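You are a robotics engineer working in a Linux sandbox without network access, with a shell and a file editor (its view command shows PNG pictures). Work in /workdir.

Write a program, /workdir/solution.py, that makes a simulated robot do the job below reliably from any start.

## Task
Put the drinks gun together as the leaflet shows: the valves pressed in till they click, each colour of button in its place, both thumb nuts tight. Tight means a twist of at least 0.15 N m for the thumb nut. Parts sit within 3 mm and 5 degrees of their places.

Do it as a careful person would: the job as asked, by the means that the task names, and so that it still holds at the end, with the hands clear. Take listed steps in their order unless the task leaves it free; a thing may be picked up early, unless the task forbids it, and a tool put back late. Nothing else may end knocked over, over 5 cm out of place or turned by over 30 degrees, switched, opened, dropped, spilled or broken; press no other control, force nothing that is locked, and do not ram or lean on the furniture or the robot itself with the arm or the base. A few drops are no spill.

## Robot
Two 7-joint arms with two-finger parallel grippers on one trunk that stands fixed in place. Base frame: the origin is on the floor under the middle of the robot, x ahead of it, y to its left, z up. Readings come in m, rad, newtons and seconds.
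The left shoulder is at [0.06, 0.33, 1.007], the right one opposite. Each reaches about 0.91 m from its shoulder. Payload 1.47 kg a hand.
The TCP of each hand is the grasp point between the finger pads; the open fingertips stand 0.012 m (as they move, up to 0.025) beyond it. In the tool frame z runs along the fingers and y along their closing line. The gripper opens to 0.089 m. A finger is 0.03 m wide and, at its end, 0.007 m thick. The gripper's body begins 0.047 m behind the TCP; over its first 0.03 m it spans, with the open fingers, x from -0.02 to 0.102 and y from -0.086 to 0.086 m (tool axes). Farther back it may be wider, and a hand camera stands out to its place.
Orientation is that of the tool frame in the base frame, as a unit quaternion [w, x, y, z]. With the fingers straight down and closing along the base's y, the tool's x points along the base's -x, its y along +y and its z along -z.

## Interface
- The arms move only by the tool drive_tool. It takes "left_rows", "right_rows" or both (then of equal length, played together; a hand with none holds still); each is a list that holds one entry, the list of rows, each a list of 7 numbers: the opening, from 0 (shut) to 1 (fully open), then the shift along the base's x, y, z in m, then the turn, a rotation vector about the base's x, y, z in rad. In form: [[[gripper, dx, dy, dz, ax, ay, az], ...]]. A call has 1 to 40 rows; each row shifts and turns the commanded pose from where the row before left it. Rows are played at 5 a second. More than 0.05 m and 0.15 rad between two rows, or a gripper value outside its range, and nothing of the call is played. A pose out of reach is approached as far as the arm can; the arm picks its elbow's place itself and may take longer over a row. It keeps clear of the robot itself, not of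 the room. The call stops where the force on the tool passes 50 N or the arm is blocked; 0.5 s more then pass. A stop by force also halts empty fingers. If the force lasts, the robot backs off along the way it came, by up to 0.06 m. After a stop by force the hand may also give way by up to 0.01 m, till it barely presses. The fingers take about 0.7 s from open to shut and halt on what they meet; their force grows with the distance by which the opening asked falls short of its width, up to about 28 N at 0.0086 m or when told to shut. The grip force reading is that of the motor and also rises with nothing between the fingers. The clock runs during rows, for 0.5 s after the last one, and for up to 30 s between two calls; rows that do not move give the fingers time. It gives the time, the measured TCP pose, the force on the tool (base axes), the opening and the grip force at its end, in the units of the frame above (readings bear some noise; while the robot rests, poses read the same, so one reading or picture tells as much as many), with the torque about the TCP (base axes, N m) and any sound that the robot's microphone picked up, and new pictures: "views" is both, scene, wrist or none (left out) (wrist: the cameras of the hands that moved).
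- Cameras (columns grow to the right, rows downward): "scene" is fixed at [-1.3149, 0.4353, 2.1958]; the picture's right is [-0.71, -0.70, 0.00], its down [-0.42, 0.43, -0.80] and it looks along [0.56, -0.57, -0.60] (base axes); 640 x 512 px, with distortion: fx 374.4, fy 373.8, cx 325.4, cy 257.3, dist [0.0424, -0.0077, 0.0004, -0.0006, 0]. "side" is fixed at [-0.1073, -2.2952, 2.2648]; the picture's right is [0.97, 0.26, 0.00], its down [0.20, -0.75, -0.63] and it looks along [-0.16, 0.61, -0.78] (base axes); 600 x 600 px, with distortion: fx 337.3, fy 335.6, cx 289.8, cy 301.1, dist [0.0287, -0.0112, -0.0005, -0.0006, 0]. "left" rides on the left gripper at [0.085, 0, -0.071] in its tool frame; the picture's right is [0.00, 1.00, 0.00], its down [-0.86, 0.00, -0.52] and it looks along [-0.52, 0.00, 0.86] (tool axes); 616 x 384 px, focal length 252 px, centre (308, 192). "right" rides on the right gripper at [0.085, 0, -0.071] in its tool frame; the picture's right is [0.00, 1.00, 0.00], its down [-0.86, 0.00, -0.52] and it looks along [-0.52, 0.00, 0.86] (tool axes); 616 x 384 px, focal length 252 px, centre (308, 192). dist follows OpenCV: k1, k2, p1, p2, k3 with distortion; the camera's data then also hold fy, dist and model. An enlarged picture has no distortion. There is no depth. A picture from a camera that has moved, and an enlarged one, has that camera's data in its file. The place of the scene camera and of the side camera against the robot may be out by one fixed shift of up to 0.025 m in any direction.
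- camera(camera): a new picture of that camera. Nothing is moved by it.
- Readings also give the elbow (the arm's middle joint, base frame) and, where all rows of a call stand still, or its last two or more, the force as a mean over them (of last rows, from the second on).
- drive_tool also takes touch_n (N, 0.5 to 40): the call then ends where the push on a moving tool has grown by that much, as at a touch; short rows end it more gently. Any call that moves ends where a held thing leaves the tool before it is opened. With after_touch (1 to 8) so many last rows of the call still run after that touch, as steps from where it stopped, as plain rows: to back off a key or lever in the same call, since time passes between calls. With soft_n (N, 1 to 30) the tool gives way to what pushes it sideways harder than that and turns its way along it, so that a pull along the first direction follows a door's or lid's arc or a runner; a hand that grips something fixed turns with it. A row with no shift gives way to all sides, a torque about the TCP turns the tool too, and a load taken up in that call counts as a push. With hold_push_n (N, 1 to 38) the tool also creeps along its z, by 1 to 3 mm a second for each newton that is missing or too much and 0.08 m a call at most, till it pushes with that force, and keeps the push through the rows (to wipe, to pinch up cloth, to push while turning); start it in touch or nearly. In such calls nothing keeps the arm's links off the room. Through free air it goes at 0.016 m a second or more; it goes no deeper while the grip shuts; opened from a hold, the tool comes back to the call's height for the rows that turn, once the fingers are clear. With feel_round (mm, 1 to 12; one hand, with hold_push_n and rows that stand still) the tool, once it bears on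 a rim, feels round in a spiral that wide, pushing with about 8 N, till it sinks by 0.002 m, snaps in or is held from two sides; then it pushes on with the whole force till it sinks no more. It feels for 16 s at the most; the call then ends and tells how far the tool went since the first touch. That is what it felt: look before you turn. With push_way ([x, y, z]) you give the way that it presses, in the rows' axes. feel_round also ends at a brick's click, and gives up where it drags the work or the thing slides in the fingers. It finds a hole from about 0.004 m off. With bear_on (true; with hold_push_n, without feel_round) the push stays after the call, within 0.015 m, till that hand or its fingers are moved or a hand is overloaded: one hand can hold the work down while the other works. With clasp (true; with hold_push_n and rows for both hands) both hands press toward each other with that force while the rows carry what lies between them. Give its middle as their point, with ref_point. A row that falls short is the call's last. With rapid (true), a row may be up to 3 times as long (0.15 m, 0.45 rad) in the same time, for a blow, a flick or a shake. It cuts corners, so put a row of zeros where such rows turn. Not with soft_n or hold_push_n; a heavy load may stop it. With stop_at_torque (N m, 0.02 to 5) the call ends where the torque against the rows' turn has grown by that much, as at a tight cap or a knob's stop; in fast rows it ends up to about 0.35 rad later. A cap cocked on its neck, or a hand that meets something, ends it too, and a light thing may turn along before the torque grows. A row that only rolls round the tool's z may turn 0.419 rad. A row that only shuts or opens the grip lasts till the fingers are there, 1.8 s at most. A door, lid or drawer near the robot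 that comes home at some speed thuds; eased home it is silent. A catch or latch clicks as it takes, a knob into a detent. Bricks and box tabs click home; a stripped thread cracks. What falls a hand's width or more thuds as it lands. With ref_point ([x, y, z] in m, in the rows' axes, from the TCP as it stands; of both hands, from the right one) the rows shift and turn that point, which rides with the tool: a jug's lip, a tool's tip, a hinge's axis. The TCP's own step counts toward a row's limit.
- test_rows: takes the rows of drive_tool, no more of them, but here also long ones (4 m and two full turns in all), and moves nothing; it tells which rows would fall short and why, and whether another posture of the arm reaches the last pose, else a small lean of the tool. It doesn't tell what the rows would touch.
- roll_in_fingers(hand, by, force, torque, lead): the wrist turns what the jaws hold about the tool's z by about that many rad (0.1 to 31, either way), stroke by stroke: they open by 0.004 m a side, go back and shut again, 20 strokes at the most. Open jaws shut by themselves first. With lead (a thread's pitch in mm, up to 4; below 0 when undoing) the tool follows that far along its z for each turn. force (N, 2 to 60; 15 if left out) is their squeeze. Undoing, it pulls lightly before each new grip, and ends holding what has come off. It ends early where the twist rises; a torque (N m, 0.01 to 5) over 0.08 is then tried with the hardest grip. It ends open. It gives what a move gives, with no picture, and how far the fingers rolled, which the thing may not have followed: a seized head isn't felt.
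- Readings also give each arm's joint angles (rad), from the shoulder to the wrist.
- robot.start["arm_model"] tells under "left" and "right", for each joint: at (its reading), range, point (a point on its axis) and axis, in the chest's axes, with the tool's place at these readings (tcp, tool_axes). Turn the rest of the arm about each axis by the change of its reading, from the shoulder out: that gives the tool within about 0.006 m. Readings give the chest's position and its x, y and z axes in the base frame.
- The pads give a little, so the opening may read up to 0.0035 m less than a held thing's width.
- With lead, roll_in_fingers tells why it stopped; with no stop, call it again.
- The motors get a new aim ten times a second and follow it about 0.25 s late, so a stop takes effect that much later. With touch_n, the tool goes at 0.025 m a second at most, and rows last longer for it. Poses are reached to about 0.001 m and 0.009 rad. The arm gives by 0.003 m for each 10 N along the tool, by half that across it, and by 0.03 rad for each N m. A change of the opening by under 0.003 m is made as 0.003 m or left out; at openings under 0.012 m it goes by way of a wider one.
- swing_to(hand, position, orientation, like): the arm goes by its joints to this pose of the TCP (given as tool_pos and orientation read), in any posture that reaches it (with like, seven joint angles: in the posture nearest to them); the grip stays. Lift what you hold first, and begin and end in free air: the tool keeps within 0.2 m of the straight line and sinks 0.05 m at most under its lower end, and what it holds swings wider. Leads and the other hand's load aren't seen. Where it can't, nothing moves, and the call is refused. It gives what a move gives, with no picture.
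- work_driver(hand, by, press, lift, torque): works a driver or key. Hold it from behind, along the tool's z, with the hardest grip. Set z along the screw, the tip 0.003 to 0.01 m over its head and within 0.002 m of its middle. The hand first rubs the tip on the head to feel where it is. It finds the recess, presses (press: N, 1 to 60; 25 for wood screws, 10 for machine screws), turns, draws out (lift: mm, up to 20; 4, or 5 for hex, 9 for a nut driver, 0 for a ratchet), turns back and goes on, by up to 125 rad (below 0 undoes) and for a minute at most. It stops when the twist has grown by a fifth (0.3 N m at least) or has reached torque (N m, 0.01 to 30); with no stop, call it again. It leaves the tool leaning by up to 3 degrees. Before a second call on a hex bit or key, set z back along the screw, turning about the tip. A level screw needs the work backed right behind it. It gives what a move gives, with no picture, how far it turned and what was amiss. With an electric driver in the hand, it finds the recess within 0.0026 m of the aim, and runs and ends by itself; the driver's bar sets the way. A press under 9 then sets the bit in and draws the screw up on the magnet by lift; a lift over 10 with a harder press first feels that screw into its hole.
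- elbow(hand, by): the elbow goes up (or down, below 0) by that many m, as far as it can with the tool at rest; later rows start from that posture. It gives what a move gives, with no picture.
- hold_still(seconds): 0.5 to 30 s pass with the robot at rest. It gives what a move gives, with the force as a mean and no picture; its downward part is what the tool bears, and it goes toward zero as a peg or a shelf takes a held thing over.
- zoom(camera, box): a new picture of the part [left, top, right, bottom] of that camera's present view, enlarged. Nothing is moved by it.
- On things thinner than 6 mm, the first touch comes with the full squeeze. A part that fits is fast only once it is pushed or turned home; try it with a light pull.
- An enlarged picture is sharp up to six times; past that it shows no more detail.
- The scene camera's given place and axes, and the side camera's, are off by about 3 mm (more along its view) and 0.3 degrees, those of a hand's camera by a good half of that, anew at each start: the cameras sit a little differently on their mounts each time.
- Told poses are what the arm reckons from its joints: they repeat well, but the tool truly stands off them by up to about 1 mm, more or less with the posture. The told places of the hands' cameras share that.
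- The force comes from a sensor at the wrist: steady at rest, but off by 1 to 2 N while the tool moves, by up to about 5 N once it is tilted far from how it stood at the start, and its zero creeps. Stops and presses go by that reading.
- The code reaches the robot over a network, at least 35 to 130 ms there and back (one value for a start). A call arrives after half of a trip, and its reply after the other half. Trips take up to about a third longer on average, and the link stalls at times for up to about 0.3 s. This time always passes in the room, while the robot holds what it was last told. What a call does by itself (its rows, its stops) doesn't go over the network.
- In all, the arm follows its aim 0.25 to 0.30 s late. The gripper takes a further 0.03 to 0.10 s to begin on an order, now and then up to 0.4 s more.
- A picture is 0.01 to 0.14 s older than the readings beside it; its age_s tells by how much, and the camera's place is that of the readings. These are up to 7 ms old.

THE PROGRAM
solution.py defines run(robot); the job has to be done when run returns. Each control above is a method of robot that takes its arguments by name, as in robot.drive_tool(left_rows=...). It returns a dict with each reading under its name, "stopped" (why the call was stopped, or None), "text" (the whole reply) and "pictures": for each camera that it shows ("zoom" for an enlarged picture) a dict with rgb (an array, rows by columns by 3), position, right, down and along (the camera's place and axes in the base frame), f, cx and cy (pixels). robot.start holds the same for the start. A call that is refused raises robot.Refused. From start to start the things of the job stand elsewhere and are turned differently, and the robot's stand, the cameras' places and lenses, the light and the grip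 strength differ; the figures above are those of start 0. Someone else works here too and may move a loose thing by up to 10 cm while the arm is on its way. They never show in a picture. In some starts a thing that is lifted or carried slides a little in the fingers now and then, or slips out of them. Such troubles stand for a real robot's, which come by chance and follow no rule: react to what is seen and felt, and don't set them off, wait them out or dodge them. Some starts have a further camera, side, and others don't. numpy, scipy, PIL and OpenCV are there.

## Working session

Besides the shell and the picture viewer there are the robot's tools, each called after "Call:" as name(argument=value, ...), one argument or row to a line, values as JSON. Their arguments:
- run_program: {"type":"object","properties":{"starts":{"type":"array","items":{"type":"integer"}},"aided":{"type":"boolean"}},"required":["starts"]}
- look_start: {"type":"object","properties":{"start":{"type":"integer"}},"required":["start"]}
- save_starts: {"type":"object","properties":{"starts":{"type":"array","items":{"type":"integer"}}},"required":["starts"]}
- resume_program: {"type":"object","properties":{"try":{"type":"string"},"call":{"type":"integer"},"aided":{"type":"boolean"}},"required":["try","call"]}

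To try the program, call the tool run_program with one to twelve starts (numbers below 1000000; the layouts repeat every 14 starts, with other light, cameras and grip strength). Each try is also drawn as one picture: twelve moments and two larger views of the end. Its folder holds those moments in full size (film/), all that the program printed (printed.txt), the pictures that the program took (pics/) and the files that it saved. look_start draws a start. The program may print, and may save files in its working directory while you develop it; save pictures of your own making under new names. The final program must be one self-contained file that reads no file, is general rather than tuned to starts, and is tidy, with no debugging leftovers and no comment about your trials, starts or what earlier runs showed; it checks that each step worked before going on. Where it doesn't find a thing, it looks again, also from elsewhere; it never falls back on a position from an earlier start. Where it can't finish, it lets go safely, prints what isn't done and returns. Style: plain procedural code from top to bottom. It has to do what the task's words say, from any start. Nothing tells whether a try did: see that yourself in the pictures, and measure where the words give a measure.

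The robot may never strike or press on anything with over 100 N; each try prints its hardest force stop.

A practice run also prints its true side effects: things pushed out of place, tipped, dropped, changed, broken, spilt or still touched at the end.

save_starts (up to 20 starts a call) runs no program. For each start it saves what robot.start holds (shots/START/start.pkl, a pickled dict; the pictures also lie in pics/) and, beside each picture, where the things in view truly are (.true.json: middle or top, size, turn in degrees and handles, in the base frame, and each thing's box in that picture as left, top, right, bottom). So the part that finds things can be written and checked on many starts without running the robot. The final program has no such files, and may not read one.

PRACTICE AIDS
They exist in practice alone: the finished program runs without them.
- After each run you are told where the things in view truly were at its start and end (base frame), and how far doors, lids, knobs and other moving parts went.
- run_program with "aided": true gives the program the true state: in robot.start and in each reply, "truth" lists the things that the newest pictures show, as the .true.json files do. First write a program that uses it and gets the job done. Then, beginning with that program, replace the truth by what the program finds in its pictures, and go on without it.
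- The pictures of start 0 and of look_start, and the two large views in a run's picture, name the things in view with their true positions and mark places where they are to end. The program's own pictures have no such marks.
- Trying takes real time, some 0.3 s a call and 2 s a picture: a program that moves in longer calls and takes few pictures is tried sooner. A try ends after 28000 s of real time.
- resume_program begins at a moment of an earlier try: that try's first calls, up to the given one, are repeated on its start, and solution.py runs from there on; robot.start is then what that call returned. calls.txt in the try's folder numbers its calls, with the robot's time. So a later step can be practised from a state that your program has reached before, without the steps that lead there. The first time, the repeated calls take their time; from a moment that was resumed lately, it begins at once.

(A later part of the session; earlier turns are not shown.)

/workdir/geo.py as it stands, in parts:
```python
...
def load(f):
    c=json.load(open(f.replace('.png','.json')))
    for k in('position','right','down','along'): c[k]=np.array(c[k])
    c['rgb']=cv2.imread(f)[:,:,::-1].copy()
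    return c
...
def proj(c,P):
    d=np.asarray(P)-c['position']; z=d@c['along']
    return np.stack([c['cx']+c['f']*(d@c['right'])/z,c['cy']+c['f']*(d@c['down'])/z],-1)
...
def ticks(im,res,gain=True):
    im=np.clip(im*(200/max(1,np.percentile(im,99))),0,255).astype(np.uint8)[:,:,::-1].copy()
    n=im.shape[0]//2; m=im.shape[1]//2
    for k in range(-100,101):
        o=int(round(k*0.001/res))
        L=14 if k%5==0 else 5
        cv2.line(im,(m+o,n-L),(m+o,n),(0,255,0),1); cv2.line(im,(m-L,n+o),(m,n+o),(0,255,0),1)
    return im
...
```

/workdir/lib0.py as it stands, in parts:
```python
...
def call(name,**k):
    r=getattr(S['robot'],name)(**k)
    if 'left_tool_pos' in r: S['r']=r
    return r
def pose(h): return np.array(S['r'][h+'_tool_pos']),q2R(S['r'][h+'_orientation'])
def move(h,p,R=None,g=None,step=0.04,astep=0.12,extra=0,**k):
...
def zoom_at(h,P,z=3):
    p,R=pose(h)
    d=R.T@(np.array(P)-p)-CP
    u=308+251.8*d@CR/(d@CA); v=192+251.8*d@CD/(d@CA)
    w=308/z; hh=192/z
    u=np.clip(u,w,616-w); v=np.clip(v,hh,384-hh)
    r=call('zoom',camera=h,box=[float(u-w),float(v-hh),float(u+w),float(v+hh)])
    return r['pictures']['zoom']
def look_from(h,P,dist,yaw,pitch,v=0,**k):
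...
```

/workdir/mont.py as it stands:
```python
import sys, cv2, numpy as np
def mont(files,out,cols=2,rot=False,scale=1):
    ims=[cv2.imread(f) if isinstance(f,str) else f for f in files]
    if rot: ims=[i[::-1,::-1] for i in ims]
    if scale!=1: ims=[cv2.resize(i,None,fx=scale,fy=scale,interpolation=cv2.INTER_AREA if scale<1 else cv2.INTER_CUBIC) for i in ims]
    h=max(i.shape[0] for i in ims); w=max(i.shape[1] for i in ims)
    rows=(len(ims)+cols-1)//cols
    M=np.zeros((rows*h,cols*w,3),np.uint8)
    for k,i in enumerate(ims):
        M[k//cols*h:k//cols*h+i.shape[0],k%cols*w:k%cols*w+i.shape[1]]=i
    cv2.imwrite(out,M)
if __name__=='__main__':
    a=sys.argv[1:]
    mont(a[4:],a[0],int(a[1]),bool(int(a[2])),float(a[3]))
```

View /workdir/pics/m.png

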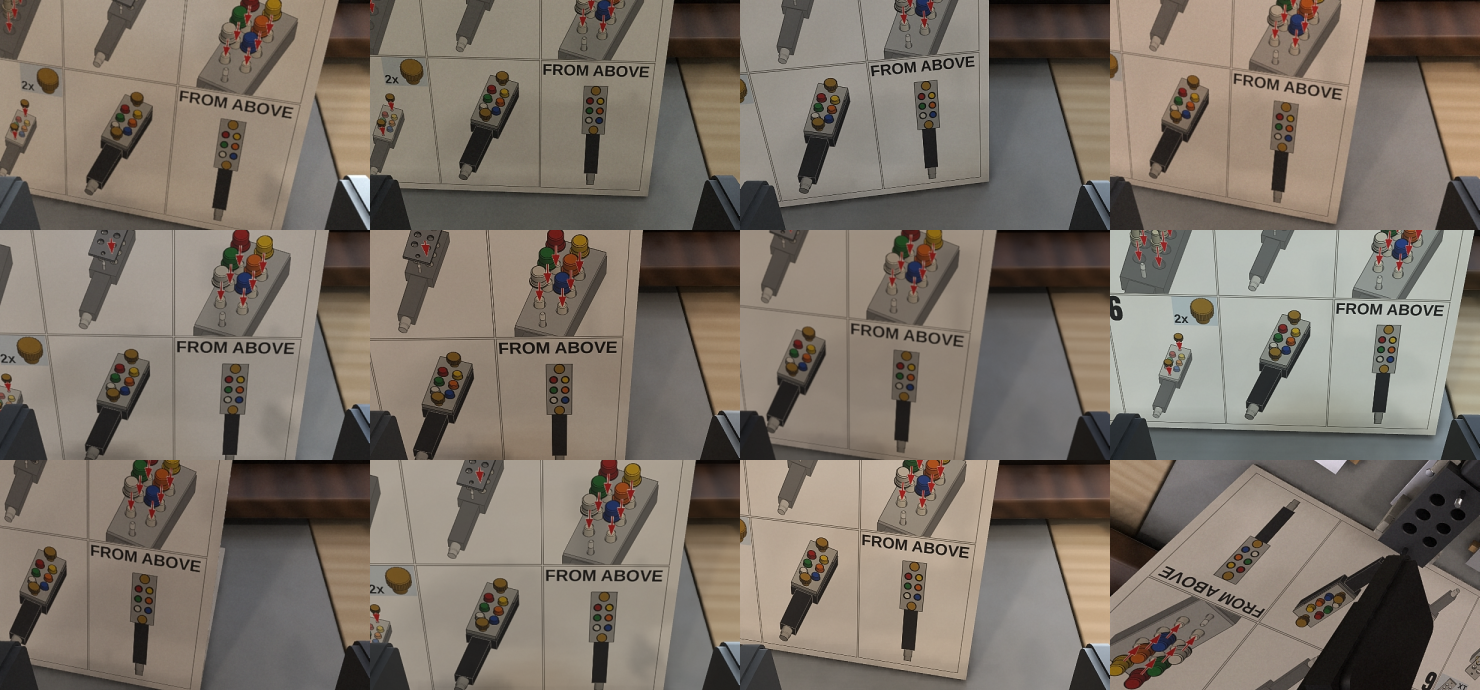

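View /workdir/pics/m2.png

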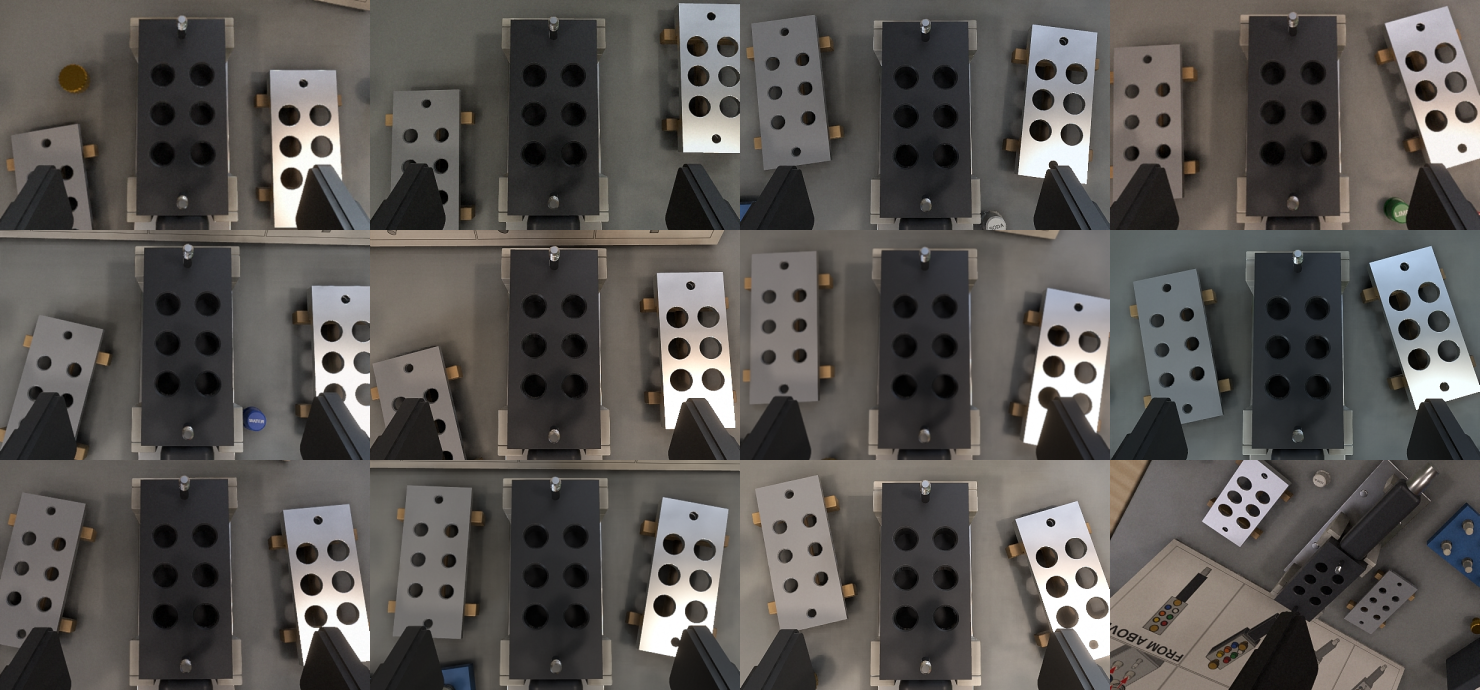

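View /workdir/pics/m3.png

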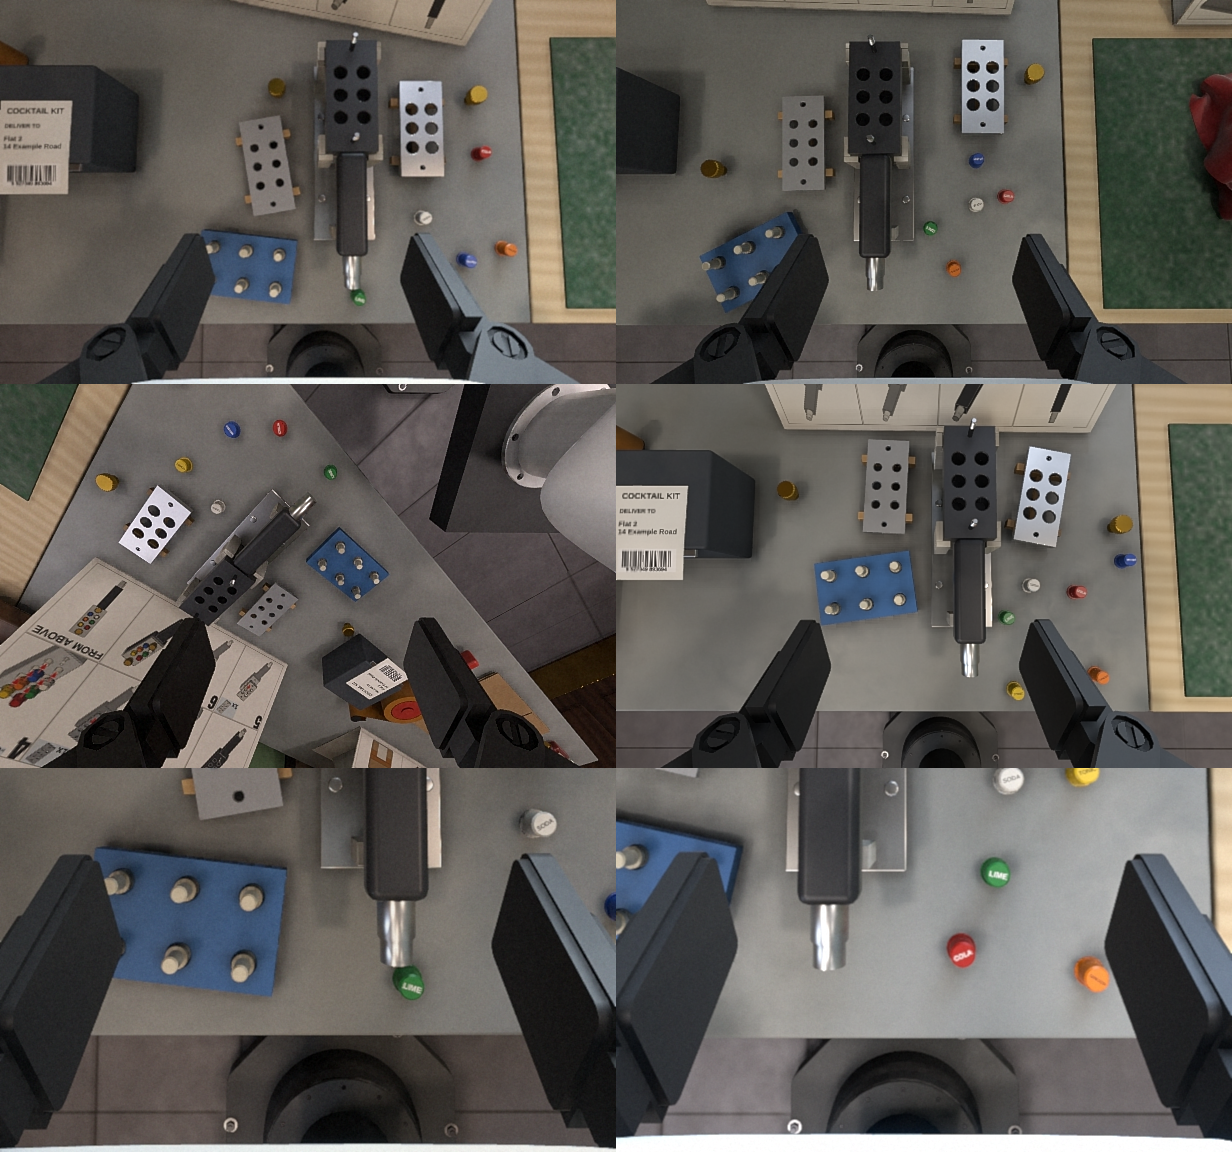

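```bash
cd /workdir; python3 -c "
import pickle; from mont import mont; from geo import *
D=[pickle.load(open(f'data/s{s}.pkl','rb')) for s in (1,2,3,4,5,6,7,8,9,10,11)]
res=0.0001; a=np.arange(-300,300)*res
outs=[]
for sg in (1,-1):
  ims=[]
  for d in D:
    for h in ('left','right'):
        c=d[h+'_fingers']
        X=np.stack(np.broadcast_arrays(a[None,:],sg*0.04435,-a[:,None]),-1)@c['R'].T+c['tcp']
        uv=proj(c,X).astype(np.float32)
        ims.append(cv2.remap(c['rgb'],uv[...,0]-.5,uv[...,1]-.5,cv2.INTER_CUBIC))
  outs+= [ticks(np.median(ims,0),res),ticks(ims[0],res),ticks(ims[9],res)]
mont(outs,'pics/m.png',3,False,0.85)
for d in D[:4]:
    for h in ('left','right'):
        c=d[h+'_fingers']; print(np.round(c['R'].T@(c['position']-c['tcp'])*1000,2), np.round(c['R'].T@c['along'],4),np.round(c['R'].T@c['right'],4),c['open'],c['f'],c['cx'],c['cy'])
"

```

```text
[ 8.419e+01 -8.000e-02 -7.060e+01] [-0.5174  0.001   0.8557] [ 1.3e-03  1.0e+00 -5.0e-04] 0.0888 503.7 308.0 4.0
[ 86.49   1.43 -70.17] [-0.5169 -0.0014  0.8561] [7.e-04 1.e+00 2.e-03] 0.0888 503.7 308.0 4.0
[ 84.58   0.71 -70.65] [-5.169e-01 -1.000e-04  8.560e-01] [0.0032 1.     0.0021] 0.0888 503.7 308.0 4.0
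[ 87.02   1.69 -70.48] [-5.178e-01 -5.000e-04  8.555e-01] [4.e-04 1.e+00 8.e-04] 0.0888 503.7 308.0 4.0
[ 84.64   0.65 -70.91] [-5.165e-01  7.000e-04  8.563e-01] [-1.e-04  1.e+00 -9.e-04] 0.0888 503.7 308.0 4.0
[ 86.26   1.08 -69.91] [-5.177e-01  4.000e-04  8.556e-01] [-0.0015  1.     -0.0014] 0.0888 503.7 308.0 4.0
[ 84.49   0.77 -70.8 ] [-0.5166 -0.0019  0.8563] [-0.0011  1.      0.0014] 0.0888 503.7 308.0 4.0
[ 86.34   1.43 -70.33] [-0.5164 -0.0022  0.8564] [-0.0021  1.      0.0013] 0.0888 503.7 308.0 4.0
```

View /workdir/pics/m.png

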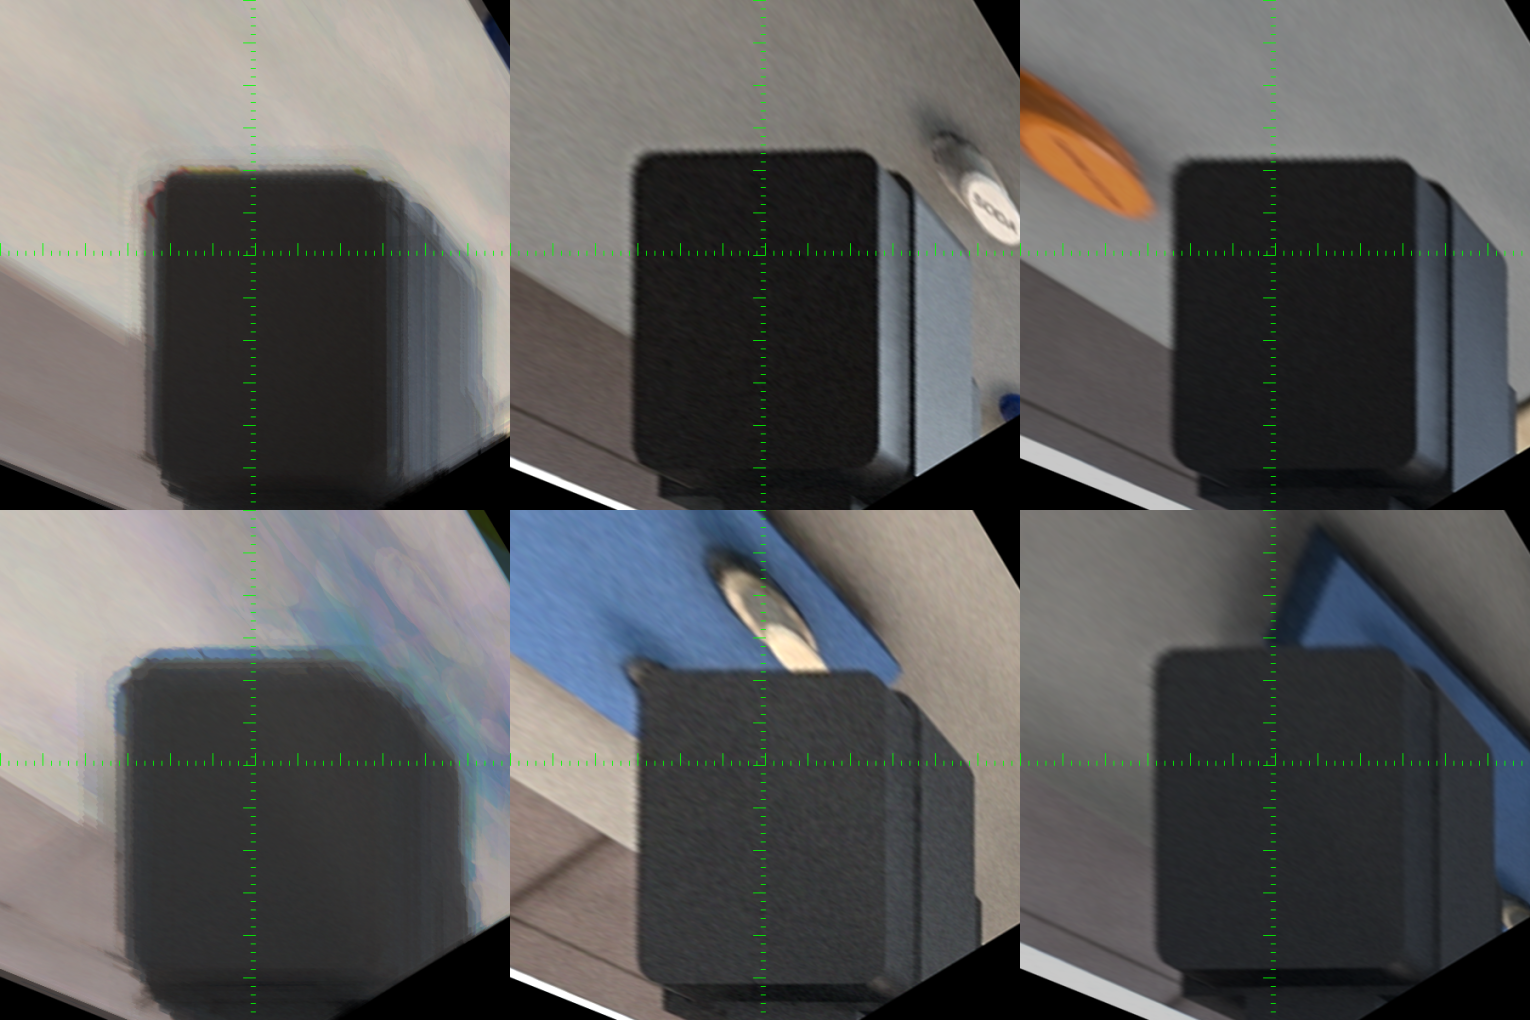

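```bash
cd /workdir; mkdir -p src; cat > src/a_head.py <<'EOF'
"""Put the drinks gun together: valves, retainer plate, buttons, face plate, thumb nuts.

The hands work leaning forward with the camera on the upper side, so that it looks
straight down. Every part is measured just before it is taken, again in the fingers,
and once more in its place. Lengths are in metres, angles in radians.
"""
import itertools

import cv2
import numpy as np
from scipy.ndimage import maximum_filter
from scipy.optimize import least_squares, minimize
from scipy.spatial.transform import Rotation

MM = 0.001
UP = np.array([0.0, 0.0, 1.0])
HANDS = ("left", "right")

# The hand and its camera, in the tool frame.
FULL_OPENING = 0.0887
CAMERA_PLACE = np.array([0.085, 0.0, -0.071])
CAMERA_AXES = np.array([[0.0, 1.0, 0.0], [-0.8563, 0.0, -0.5164], [-0.5164, 0.0, 0.8563]])

state = {}


# ---------------------------------------------------------------- geometry

def turn(vector):
    return Rotation.from_rotvec(vector).as_matrix()


def about_z(angle):
    return turn(UP * angle)


def heading(yaw):
    return np.array([np.cos(yaw), np.sin(yaw), 0.0])


def wrap(angle, period=2 * np.pi):
    return (angle + period / 2) % period - period / 2


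def unit(vectors):
    return vectors / np.linalg.norm(vectors, axis=-1, keepdims=True)


def leaning(yaw, tilt):
    """Tool axes: fingers down, their tips swung forward along yaw by tilt, the camera on top."""
    z = np.sin(tilt) * heading(yaw) - np.cos(tilt) * UP
    x = np.cos(tilt) * heading(yaw) + np.sin(tilt) * UP
    return np.column_stack([x, np.cross(z, x), z])
EOF
cat > src/b_vis.py <<'EOF'


# ---------------------------------------------------------------- pictures

def prepared(raw, hand):
    """A hand camera's picture with the tool's pose and the camera's corrected place."""
    axes = np.array([raw["right"], raw["down"], raw["along"]], float)
    tool = Rotation.from_matrix(axes.T @ CAMERA_AXES).as_matrix()
    tcp = np.array(raw["position"]) - tool @ state["told_mount"][hand]
    return {"rgb": np.asarray(raw["rgb"], np.float32), "axes": axes, "f": raw["f"],
            "centre": np.array([raw["cx"], raw["cy"]]) - 0.5, "tool": tool, "tcp": tcp,
            "eye": tcp + tool @ state["mount"][hand]}


def project(pic, points):
    seen = (points - pic["eye"]) @ pic["axes"].T
    return pic["centre"] + pic["f"] * seen[..., :2] / np.maximum(seen[..., 2:], 1e-3)


def on_level(pic, pixel, z):
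    """The point at height z that is seen at a pixel."""
    ray = np.append((np.asarray(pixel) - pic["centre"]) / pic["f"], 1.0) @ pic["axes"]
    return pic["eye"] + ray * (z - pic["eye"][2]) / ray[2]


def sample(image, pixels):
    """Image values at an array of pixel places; zero outside the image."""
    flat = pixels.reshape(-1, 2).astype(np.float32)
    padded = np.resize(flat, (-(-len(flat) // 1024) * 1024, 2)).reshape(-1, 1024, 2)
    values = cv2.remap(image, padded, None, cv2.INTER_LINEAR)
    values = values.reshape((-1,) + image.shape[2:])[:len(flat)]
    return values.reshape(pixels.shape[:-1] + image.shape[2:])


def edge_tensor(rgb, blur):
    """Products of the colour gradients, in units of the picture's typical gradient."""
    smooth = np.log(cv2.GaussianBlur(rgb, (0, 0), blur) + 20.0)
    gx = cv2.Sobel(smooth, cv2.CV_32F, 1, 0, ksize=1)
    gy = cv2.Sobel(smooth, cv2.CV_32F, 0, 1, ksize=1)
    tensor = np.dstack([(gx * gx).sum(2), (gx * gy).sum(2), (gy * gy).sum(2)])
    grain = np.sqrt(np.percentile(tensor[..., 0] + tensor[..., 2], 35))
    return tensor / np.float32(2.0 * grain + 0.05 / blur) ** 2


def edge_support(pic, points, tangents, blur):
    """How strongly the picture shows an edge at each model point, from 0 to 1."""
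    if ("edges", blur) not in pic:
        pic["edges", blur] = edge_tensor(pic["rgb"], blur)
    pixels = project(pic, points)
    t = project(pic, points + 1e-4 * tangents) - pixels
    t /= np.linalg.norm(t, axis=-1, keepdims=True) + 1e-12
    j = sample(pic["edges", blur], pixels)
    across = j[..., 0] * t[..., 1] ** 2 - 2 * j[..., 1] * t[..., 0] * t[..., 1] + j[..., 2] * t[..., 0] ** 2
    along = j[..., 0] + j[..., 2] - across
    strength = np.sqrt(np.maximum(across - 3 * along, 0.0))
    return strength / (strength + 1.0)


def line(a, b, count):
    a, b = np.array(a, float), np.array(b, float)
    return np.hstack([np.linspace(a, b, count), np.tile(unit(b - a), (count, 1))])


def circle(x, y, z, radius, count=36):
    a = np.arange(count) * 2 * np.pi / count
    zero = np.zeros(count)
    return np.column_stack([x + radius * np.cos(a), y + radius * np.sin(a), z + zero,
                            -np.sin(a), np.cos(a), zero])


def moved(model, place, axes):
    return np.hstack([model[:, :3] @ axes.T + place, model[:, 3:] @ axes.T])


def fit_edges(pic, model, pivot, freedoms, step=0.5 * MM):
    """Move an edge model (rows of point and tangent) till it lies on the picture's edges.

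    freedoms: (shift direction, turn axis, range) each, one of the two being zero.
    Gives the shift, the turn about pivot and the edges' mean support.
    """
    arms, tangents = model[:, :3] - pivot, model[:, 3:]
    shifts = np.array([f[0] for f in freedoms], float)
    spins = np.array([f[1] for f in freedoms], float)
    limits = np.array([f[2] for f in freedoms])
    sight = unit(pivot - pic["eye"])
    motion = shifts[:, None] + np.cross(spins[:, None], arms[None])
    rays = unit(model[:, :3] - pic["eye"])
    steps = step / np.linalg.norm(np.cross(motion, rays[None]), axis=2).max(axis=1).clip(1e-3)
    pixel = (pivot - pic["eye"]) @ pic["axes"][2] / pic["f"]

    def scores(trials, blur):
        rotations = Rotation.from_rotvec(trials @ spins).as_matrix().transpose(0, 2, 1)
        points = arms @ rotations + (pivot + trials @ shifts)[:, None]
        return edge_support(pic, points, tangents @ rotations, blur).mean(axis=1)

    coarse = float(np.clip(round(0.6 * step / pixel, 1), 1.0, 5.0))
    fine = float(np.clip(round(0.12 * MM / pixel, 1), 1.0, 2.0))
    grid = np.array(list(itertools.product(*[np.linspace(-r, r, 2 * int(np.ceil(r / s)) + 1)
                                             for r, s in zip(limits, steps)])))
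    values = np.concatenate([scores(part, coarse) for part in np.array_split(grid, 1 + len(grid) // 1500)])
    best, best_value, tried = None, -1.0, []
    for start in grid[np.argsort(-values)[:200]]:
        if len(tried) == 4:
            break
        if any(np.abs((start - other) / steps).max() < 1.5 for other in tried):
            continue
        tried.append(start)
        around = np.array(list(itertools.product((-1.0, 0.0, 1.0), repeat=len(freedoms)))) * steps
        for scale in (0.6, 0.4, 0.3, 0.2, 0.15, 0.1, 0.07, 0.05, 0.03):
            trials = np.clip(start + scale * around, -limits - steps, limits + steps)
            local = scores(trials, fine)
            start = trials[np.argmax(local)]
        if local.max() > best_value:
            best, best_value = start, float(local.max())
    return best @ shifts, turn(best @ spins), best_value


def slide(direction, limit):
    return direction, np.zeros(3), limit


def spin(axis, limit):
    return np.zeros(3), axis, limit
EOF
cat > dev.py <<'EOF'
import glob, pickle, numpy as np, cv2
from mont import mont
for f in sorted(glob.glob('/workdir/src/*.py')): exec(compile(open(f).read(),f,'exec'),globals())
def draw(pic,model,col=(0,255,0),im=None,s=1):
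    if im is None:
        im=np.clip(pic['rgb']*(220/np.percentile(pic['rgb'],99.5)),0,255).astype(np.uint8)[:,:,::-1].copy()
        if s!=1: im=cv2.resize(im,None,fx=s,fy=s,interpolation=cv2.INTER_CUBIC)
    for u,v in project(pic,model[:,:3]):
        cv2.circle(im,(int(((u+.5)*s-.5)*16),int(((v+.5)*s-.5)*16)),10,col,-1,cv2.LINE_AA,4)
    return im
EOF
cat > t1.py <<'EOF'
from dev import *
for h in HANDS:
    M=[]
    for s in range(14):
        d=pickle.load(open(f'shots/{s}/start.pkl','rb')); c=d['pictures'][h]
        ax=np.array([c['right'],c['down'],c['along']]); R=ax.T@CAMERA_AXES
        q=d[h+'_orientation']; Rq=Rotation.from_quat(q[1:]+q[:1]).as_matrix()
        M.append(np.r_[R.T@(c['position']-d[h+'_tool_pos'])*1000, Rotation.from_matrix(R.T@Rq).as_rotvec()*1000])
    print(h,np.round(np.mean(M,0),2),np.round(np.std(M,0),2))
    state.setdefault('told_mount',{})[h]=np.mean(M,0)[:3]/1000
state['mount']=dict(state['told_mount'])
D=[pickle.load(open(f'data/s{s}.pkl','rb')) for s in (1,2,3,4,5,6,7,8,9,10,11)]
def fingers(tip=12,near=-14.3,far=14.3,ox=15,oy=6):
    L=[]
    for s in (1,-1):
        y=s*FULL_OPENING/2
        L+=[line([-0.011,y,tip*MM],[0.011,y,tip*MM],30),line([near*MM,y,0.008],[near*MM,y,-0.02],30),line([ox*MM,y+s*oy*MM,0.006],[ox*MM,y+s*oy*MM,-0.018],20),line([far*MM,y,0.008],[far*MM,y,-0.02],20)]
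    return np.vstack(L)
pics=[(prepared(d[h+'_fingers'],h),h) for d in D for h in HANDS]
import time
def allfit(**k):
    out=[]
    for p,h in pics:
        m=moved(fingers(**k),p['tcp'],p['tool'])
        sh,_,v=fit_edges(p,m,p['tcp'],[slide(a,0.006) for a in p['tool'].T],step=0.8*MM)
        out.append(np.r_[-p['tool'].T@sh*1000,v])
    return np.array(out)
t=time.time(); o=allfit(); print(time.time()-t); print(np.round(o,2)); print(o[0::2].mean(0),o[1::2].mean(0),o.std(0))
# residual profile per line
for name,vals in dict(tip=np.arange(11,13.1,.25),near=np.arange(-15.5,-13,.25),far=np.arange(13,15.6,.25),oy=np.arange(4.5,7.6,.25)).items():
    print(name,[(float(v),round(float(np.mean([edge_support(p,*np.hsplit(moved(fingers(**{name:v}),p['tcp']-p['tool']@oo[:3]*MM,p['tool']),2),1.0).mean() for (p,h),oo in zip(pics,o)])),3)) for v in vals])
mont([draw(p,moved(fingers(),p['tcp']-p['tool']@oo[:3]*MM,p['tool'])) for (p,h),oo in list(zip(pics,o))[:4]],'pics/m.png',2)
EOF
python3 t1.py
```

```text
left [ 84.25   0.43 -70.88  -0.1    0.75   0.19] [0.16 0.22 0.14 1.04 1.11 0.73]
right [ 86.57   1.16 -70.34  -0.1    0.63  -0.28] [0.14 0.12 0.18 1.05 1.23 1.03]
3.7293174266815186
[[ 0.63 -0.11  0.71  0.68]
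 [-3.78 -3.13  4.14  0.71]
 [ 1.13 -0.13 -0.44  0.66]
 [-0.67  0.55 -0.43  0.68]
 [ 2.2  -0.5  -0.02  0.68]
 [-2.34 -0.84  1.45  0.69]
 [-1.25  0.42  2.55  0.66]
 [-2.69 -0.3   2.86  0.68]
 [-0.33 -1.69  0.96  0.67]
 [-1.25 -0.39 -0.68  0.68]
 [ 0.15 -0.39  2.83  0.65]
 [-1.2  -1.5  -0.52  0.67]
 [ 0.37  0.08  2.39  0.68]
 [-0.56 -0.69 -2.92  0.65]
 [ 2.92 -1.4   0.16  0.68]
 [-1.77 -0.3  -0.04  0.67]
 [-1.02 -0.96  3.51  0.67]
 [-1.94 -0.69  1.49  0.68]
 [ 0.2  -0.94  2.57  0.69]
 [-2.88  0.34  2.17  0.7 ]
 [ 2.11 -0.92  1.26  0.68]
 [-2.29 -1.26 -0.91  0.73]]
[ 0.64643879 -0.59361573  1.4974247   0.67185203] [-1.94280261 -0.74616135  0.60011947  0.68501832] [1.71020044 0.80491665 1.6888289  0.01799747]
tip [(11.0, 0.581), (11.25, 0.637), (11.5, 0.664), (11.75, 0.675), (12.0, 0.678), (12.25, 0.676), (12.5, 0.666), (12.75, 0.645), (13.0, 0.606)]
near [(-15.5, 0.633), (-15.25, 0.658), (-15.0, 0.672), (-14.75, 0.678), (-14.5, 0.68), (-14.25, 0.678), (-14.0, 0.67), (-13.75, 0.652), (-13.5, 0.615), (-13.25, 0.558)]
far [(13.0, 0.565), (13.25, 0.576), (13.5, 0.597), (13.75, 0.634), (14.0, 0.661), (14.25, 0.677), (14.5, 0.677), (14.75, 0.668), (15.0, 0.643), (15.25, 0.608), (15.5, 0.601)]
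oy [(4.5, 0.676), (4.75, 0.676), (5.0, 0.676), (5.25, 0.677), (5.5, 0.676), (5.75, 0.677), (6.0, 0.678), (6.25, 0.676), (6.5, 0.679), (6.75, 0.691), (7.0, 0.729), (7.25, 0.764), (7.5, 0.778)]
```

```bash
cd /workdir; python3 - <<'EOF'
import re
s=open('t1.py').read()
s=s.replace("def fingers(tip=12,near=-14.3,far=14.3,ox=15,oy=6)","def fingers(tip=11,near=-14.35,far=14.35,ox=15,oy=7.5)")
s=s.replace("oy=np.arange(4.5,7.6,.25)","oy=np.arange(6.5,8.6,.25)").replace("tip=np.arange(11,13.1,.25)","tip=np.arange(10,12.1,.25)").replace("print(np.round(o,2));","")
s+="""
O={h:[] for h in HANDS}
for s_ in range(14):
    d=pickle.load(open(f'shots/{s_}/start.pkl','rb'))
    for h in HANDS:
        p=prepared(d['pictures'][h],h)
        m=moved(fingers(),p['tcp'],p['tool'])
        sh,_,v=fit_edges(p,m,p['tcp'],[slide(a,0.006) for a in p['tool'].T],step=0.8*MM)
        O[h].append((state['told_mount'][h]-p['tool'].T@sh)*1000)
for i,h in enumerate(HANDS):
    z=o[i::2,:3]+state['told_mount'][h]*1000
    print(h,np.mean(O[h],0),np.std(O[h],0),'zoomed',z.mean(0),'diff sd',(z-np.array(O[h])[1:12]).std(0),(z-np.array(O[h])[1:12]).mean(0))
"""
open('t1.py','w').write(s)
EOF
python3 t1.py
```

```text
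left [ 84.25   0.43 -70.88  -0.1    0.75   0.19] [0.16 0.22 0.14 1.04 1.11 0.73]
right [ 86.57   1.16 -70.34  -0.1    0.63  -0.28] [0.14 0.12 0.18 1.05 1.23 1.03]
4.058701992034912
[ 0.61346656 -0.5893456   0.46133643  0.78588196] [-1.95975384 -0.74553781 -0.45426868  0.79209061] [1.71536129 0.81153681 1.68889087 0.02133507]
tip [(10.0, 0.702), (10.25, 0.75), (10.5, 0.776), (10.75, 0.786), (11.0, 0.789), (11.25, 0.785), (11.5, 0.773), (11.75, 0.747), (12.0, 0.699)]
near [(-15.5, 0.75), (-15.25, 0.772), (-15.0, 0.784), (-14.75, 0.789), (-14.5, 0.79), (-14.25, 0.788), (-14.0, 0.78), (-13.75, 0.762), (-13.5, 0.724), (-13.25, 0.659)]
far [(13.0, 0.675), (13.25, 0.686), (13.5, 0.713), (13.75, 0.75), (14.0, 0.774), (14.25, 0.787), (14.5, 0.788), (14.75, 0.777), (15.0, 0.751), (15.25, 0.711), (15.5, 0.71)]
oy [(6.5, 0.679), (6.75, 0.694), (7.0, 0.74), (7.25, 0.776), (7.5, 0.789), (7.75, 0.777), (8.0, 0.752), (8.25, 0.719), (8.5, 0.71)]
left [ 84.59726458  -0.19121411 -69.50219654] [1.18799846 0.59204963 1.40249074] zoomed [ 84.85895716  -0.16256345 -70.42113359] diff sd [0.12153365 0.10127328 0.39853473] [ 0.12047791 -0.01120045 -0.63432429]
right [ 84.49211658   0.45703062 -70.71091293] [1.23060221 0.84192172 1.85499471] zoomed [ 84.60739741   0.41647933 -70.79050901] diff sd [0.10160445 0.08501986 0.54354075] [ 0.23216141 -0.00153541 -0.17879534]
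```

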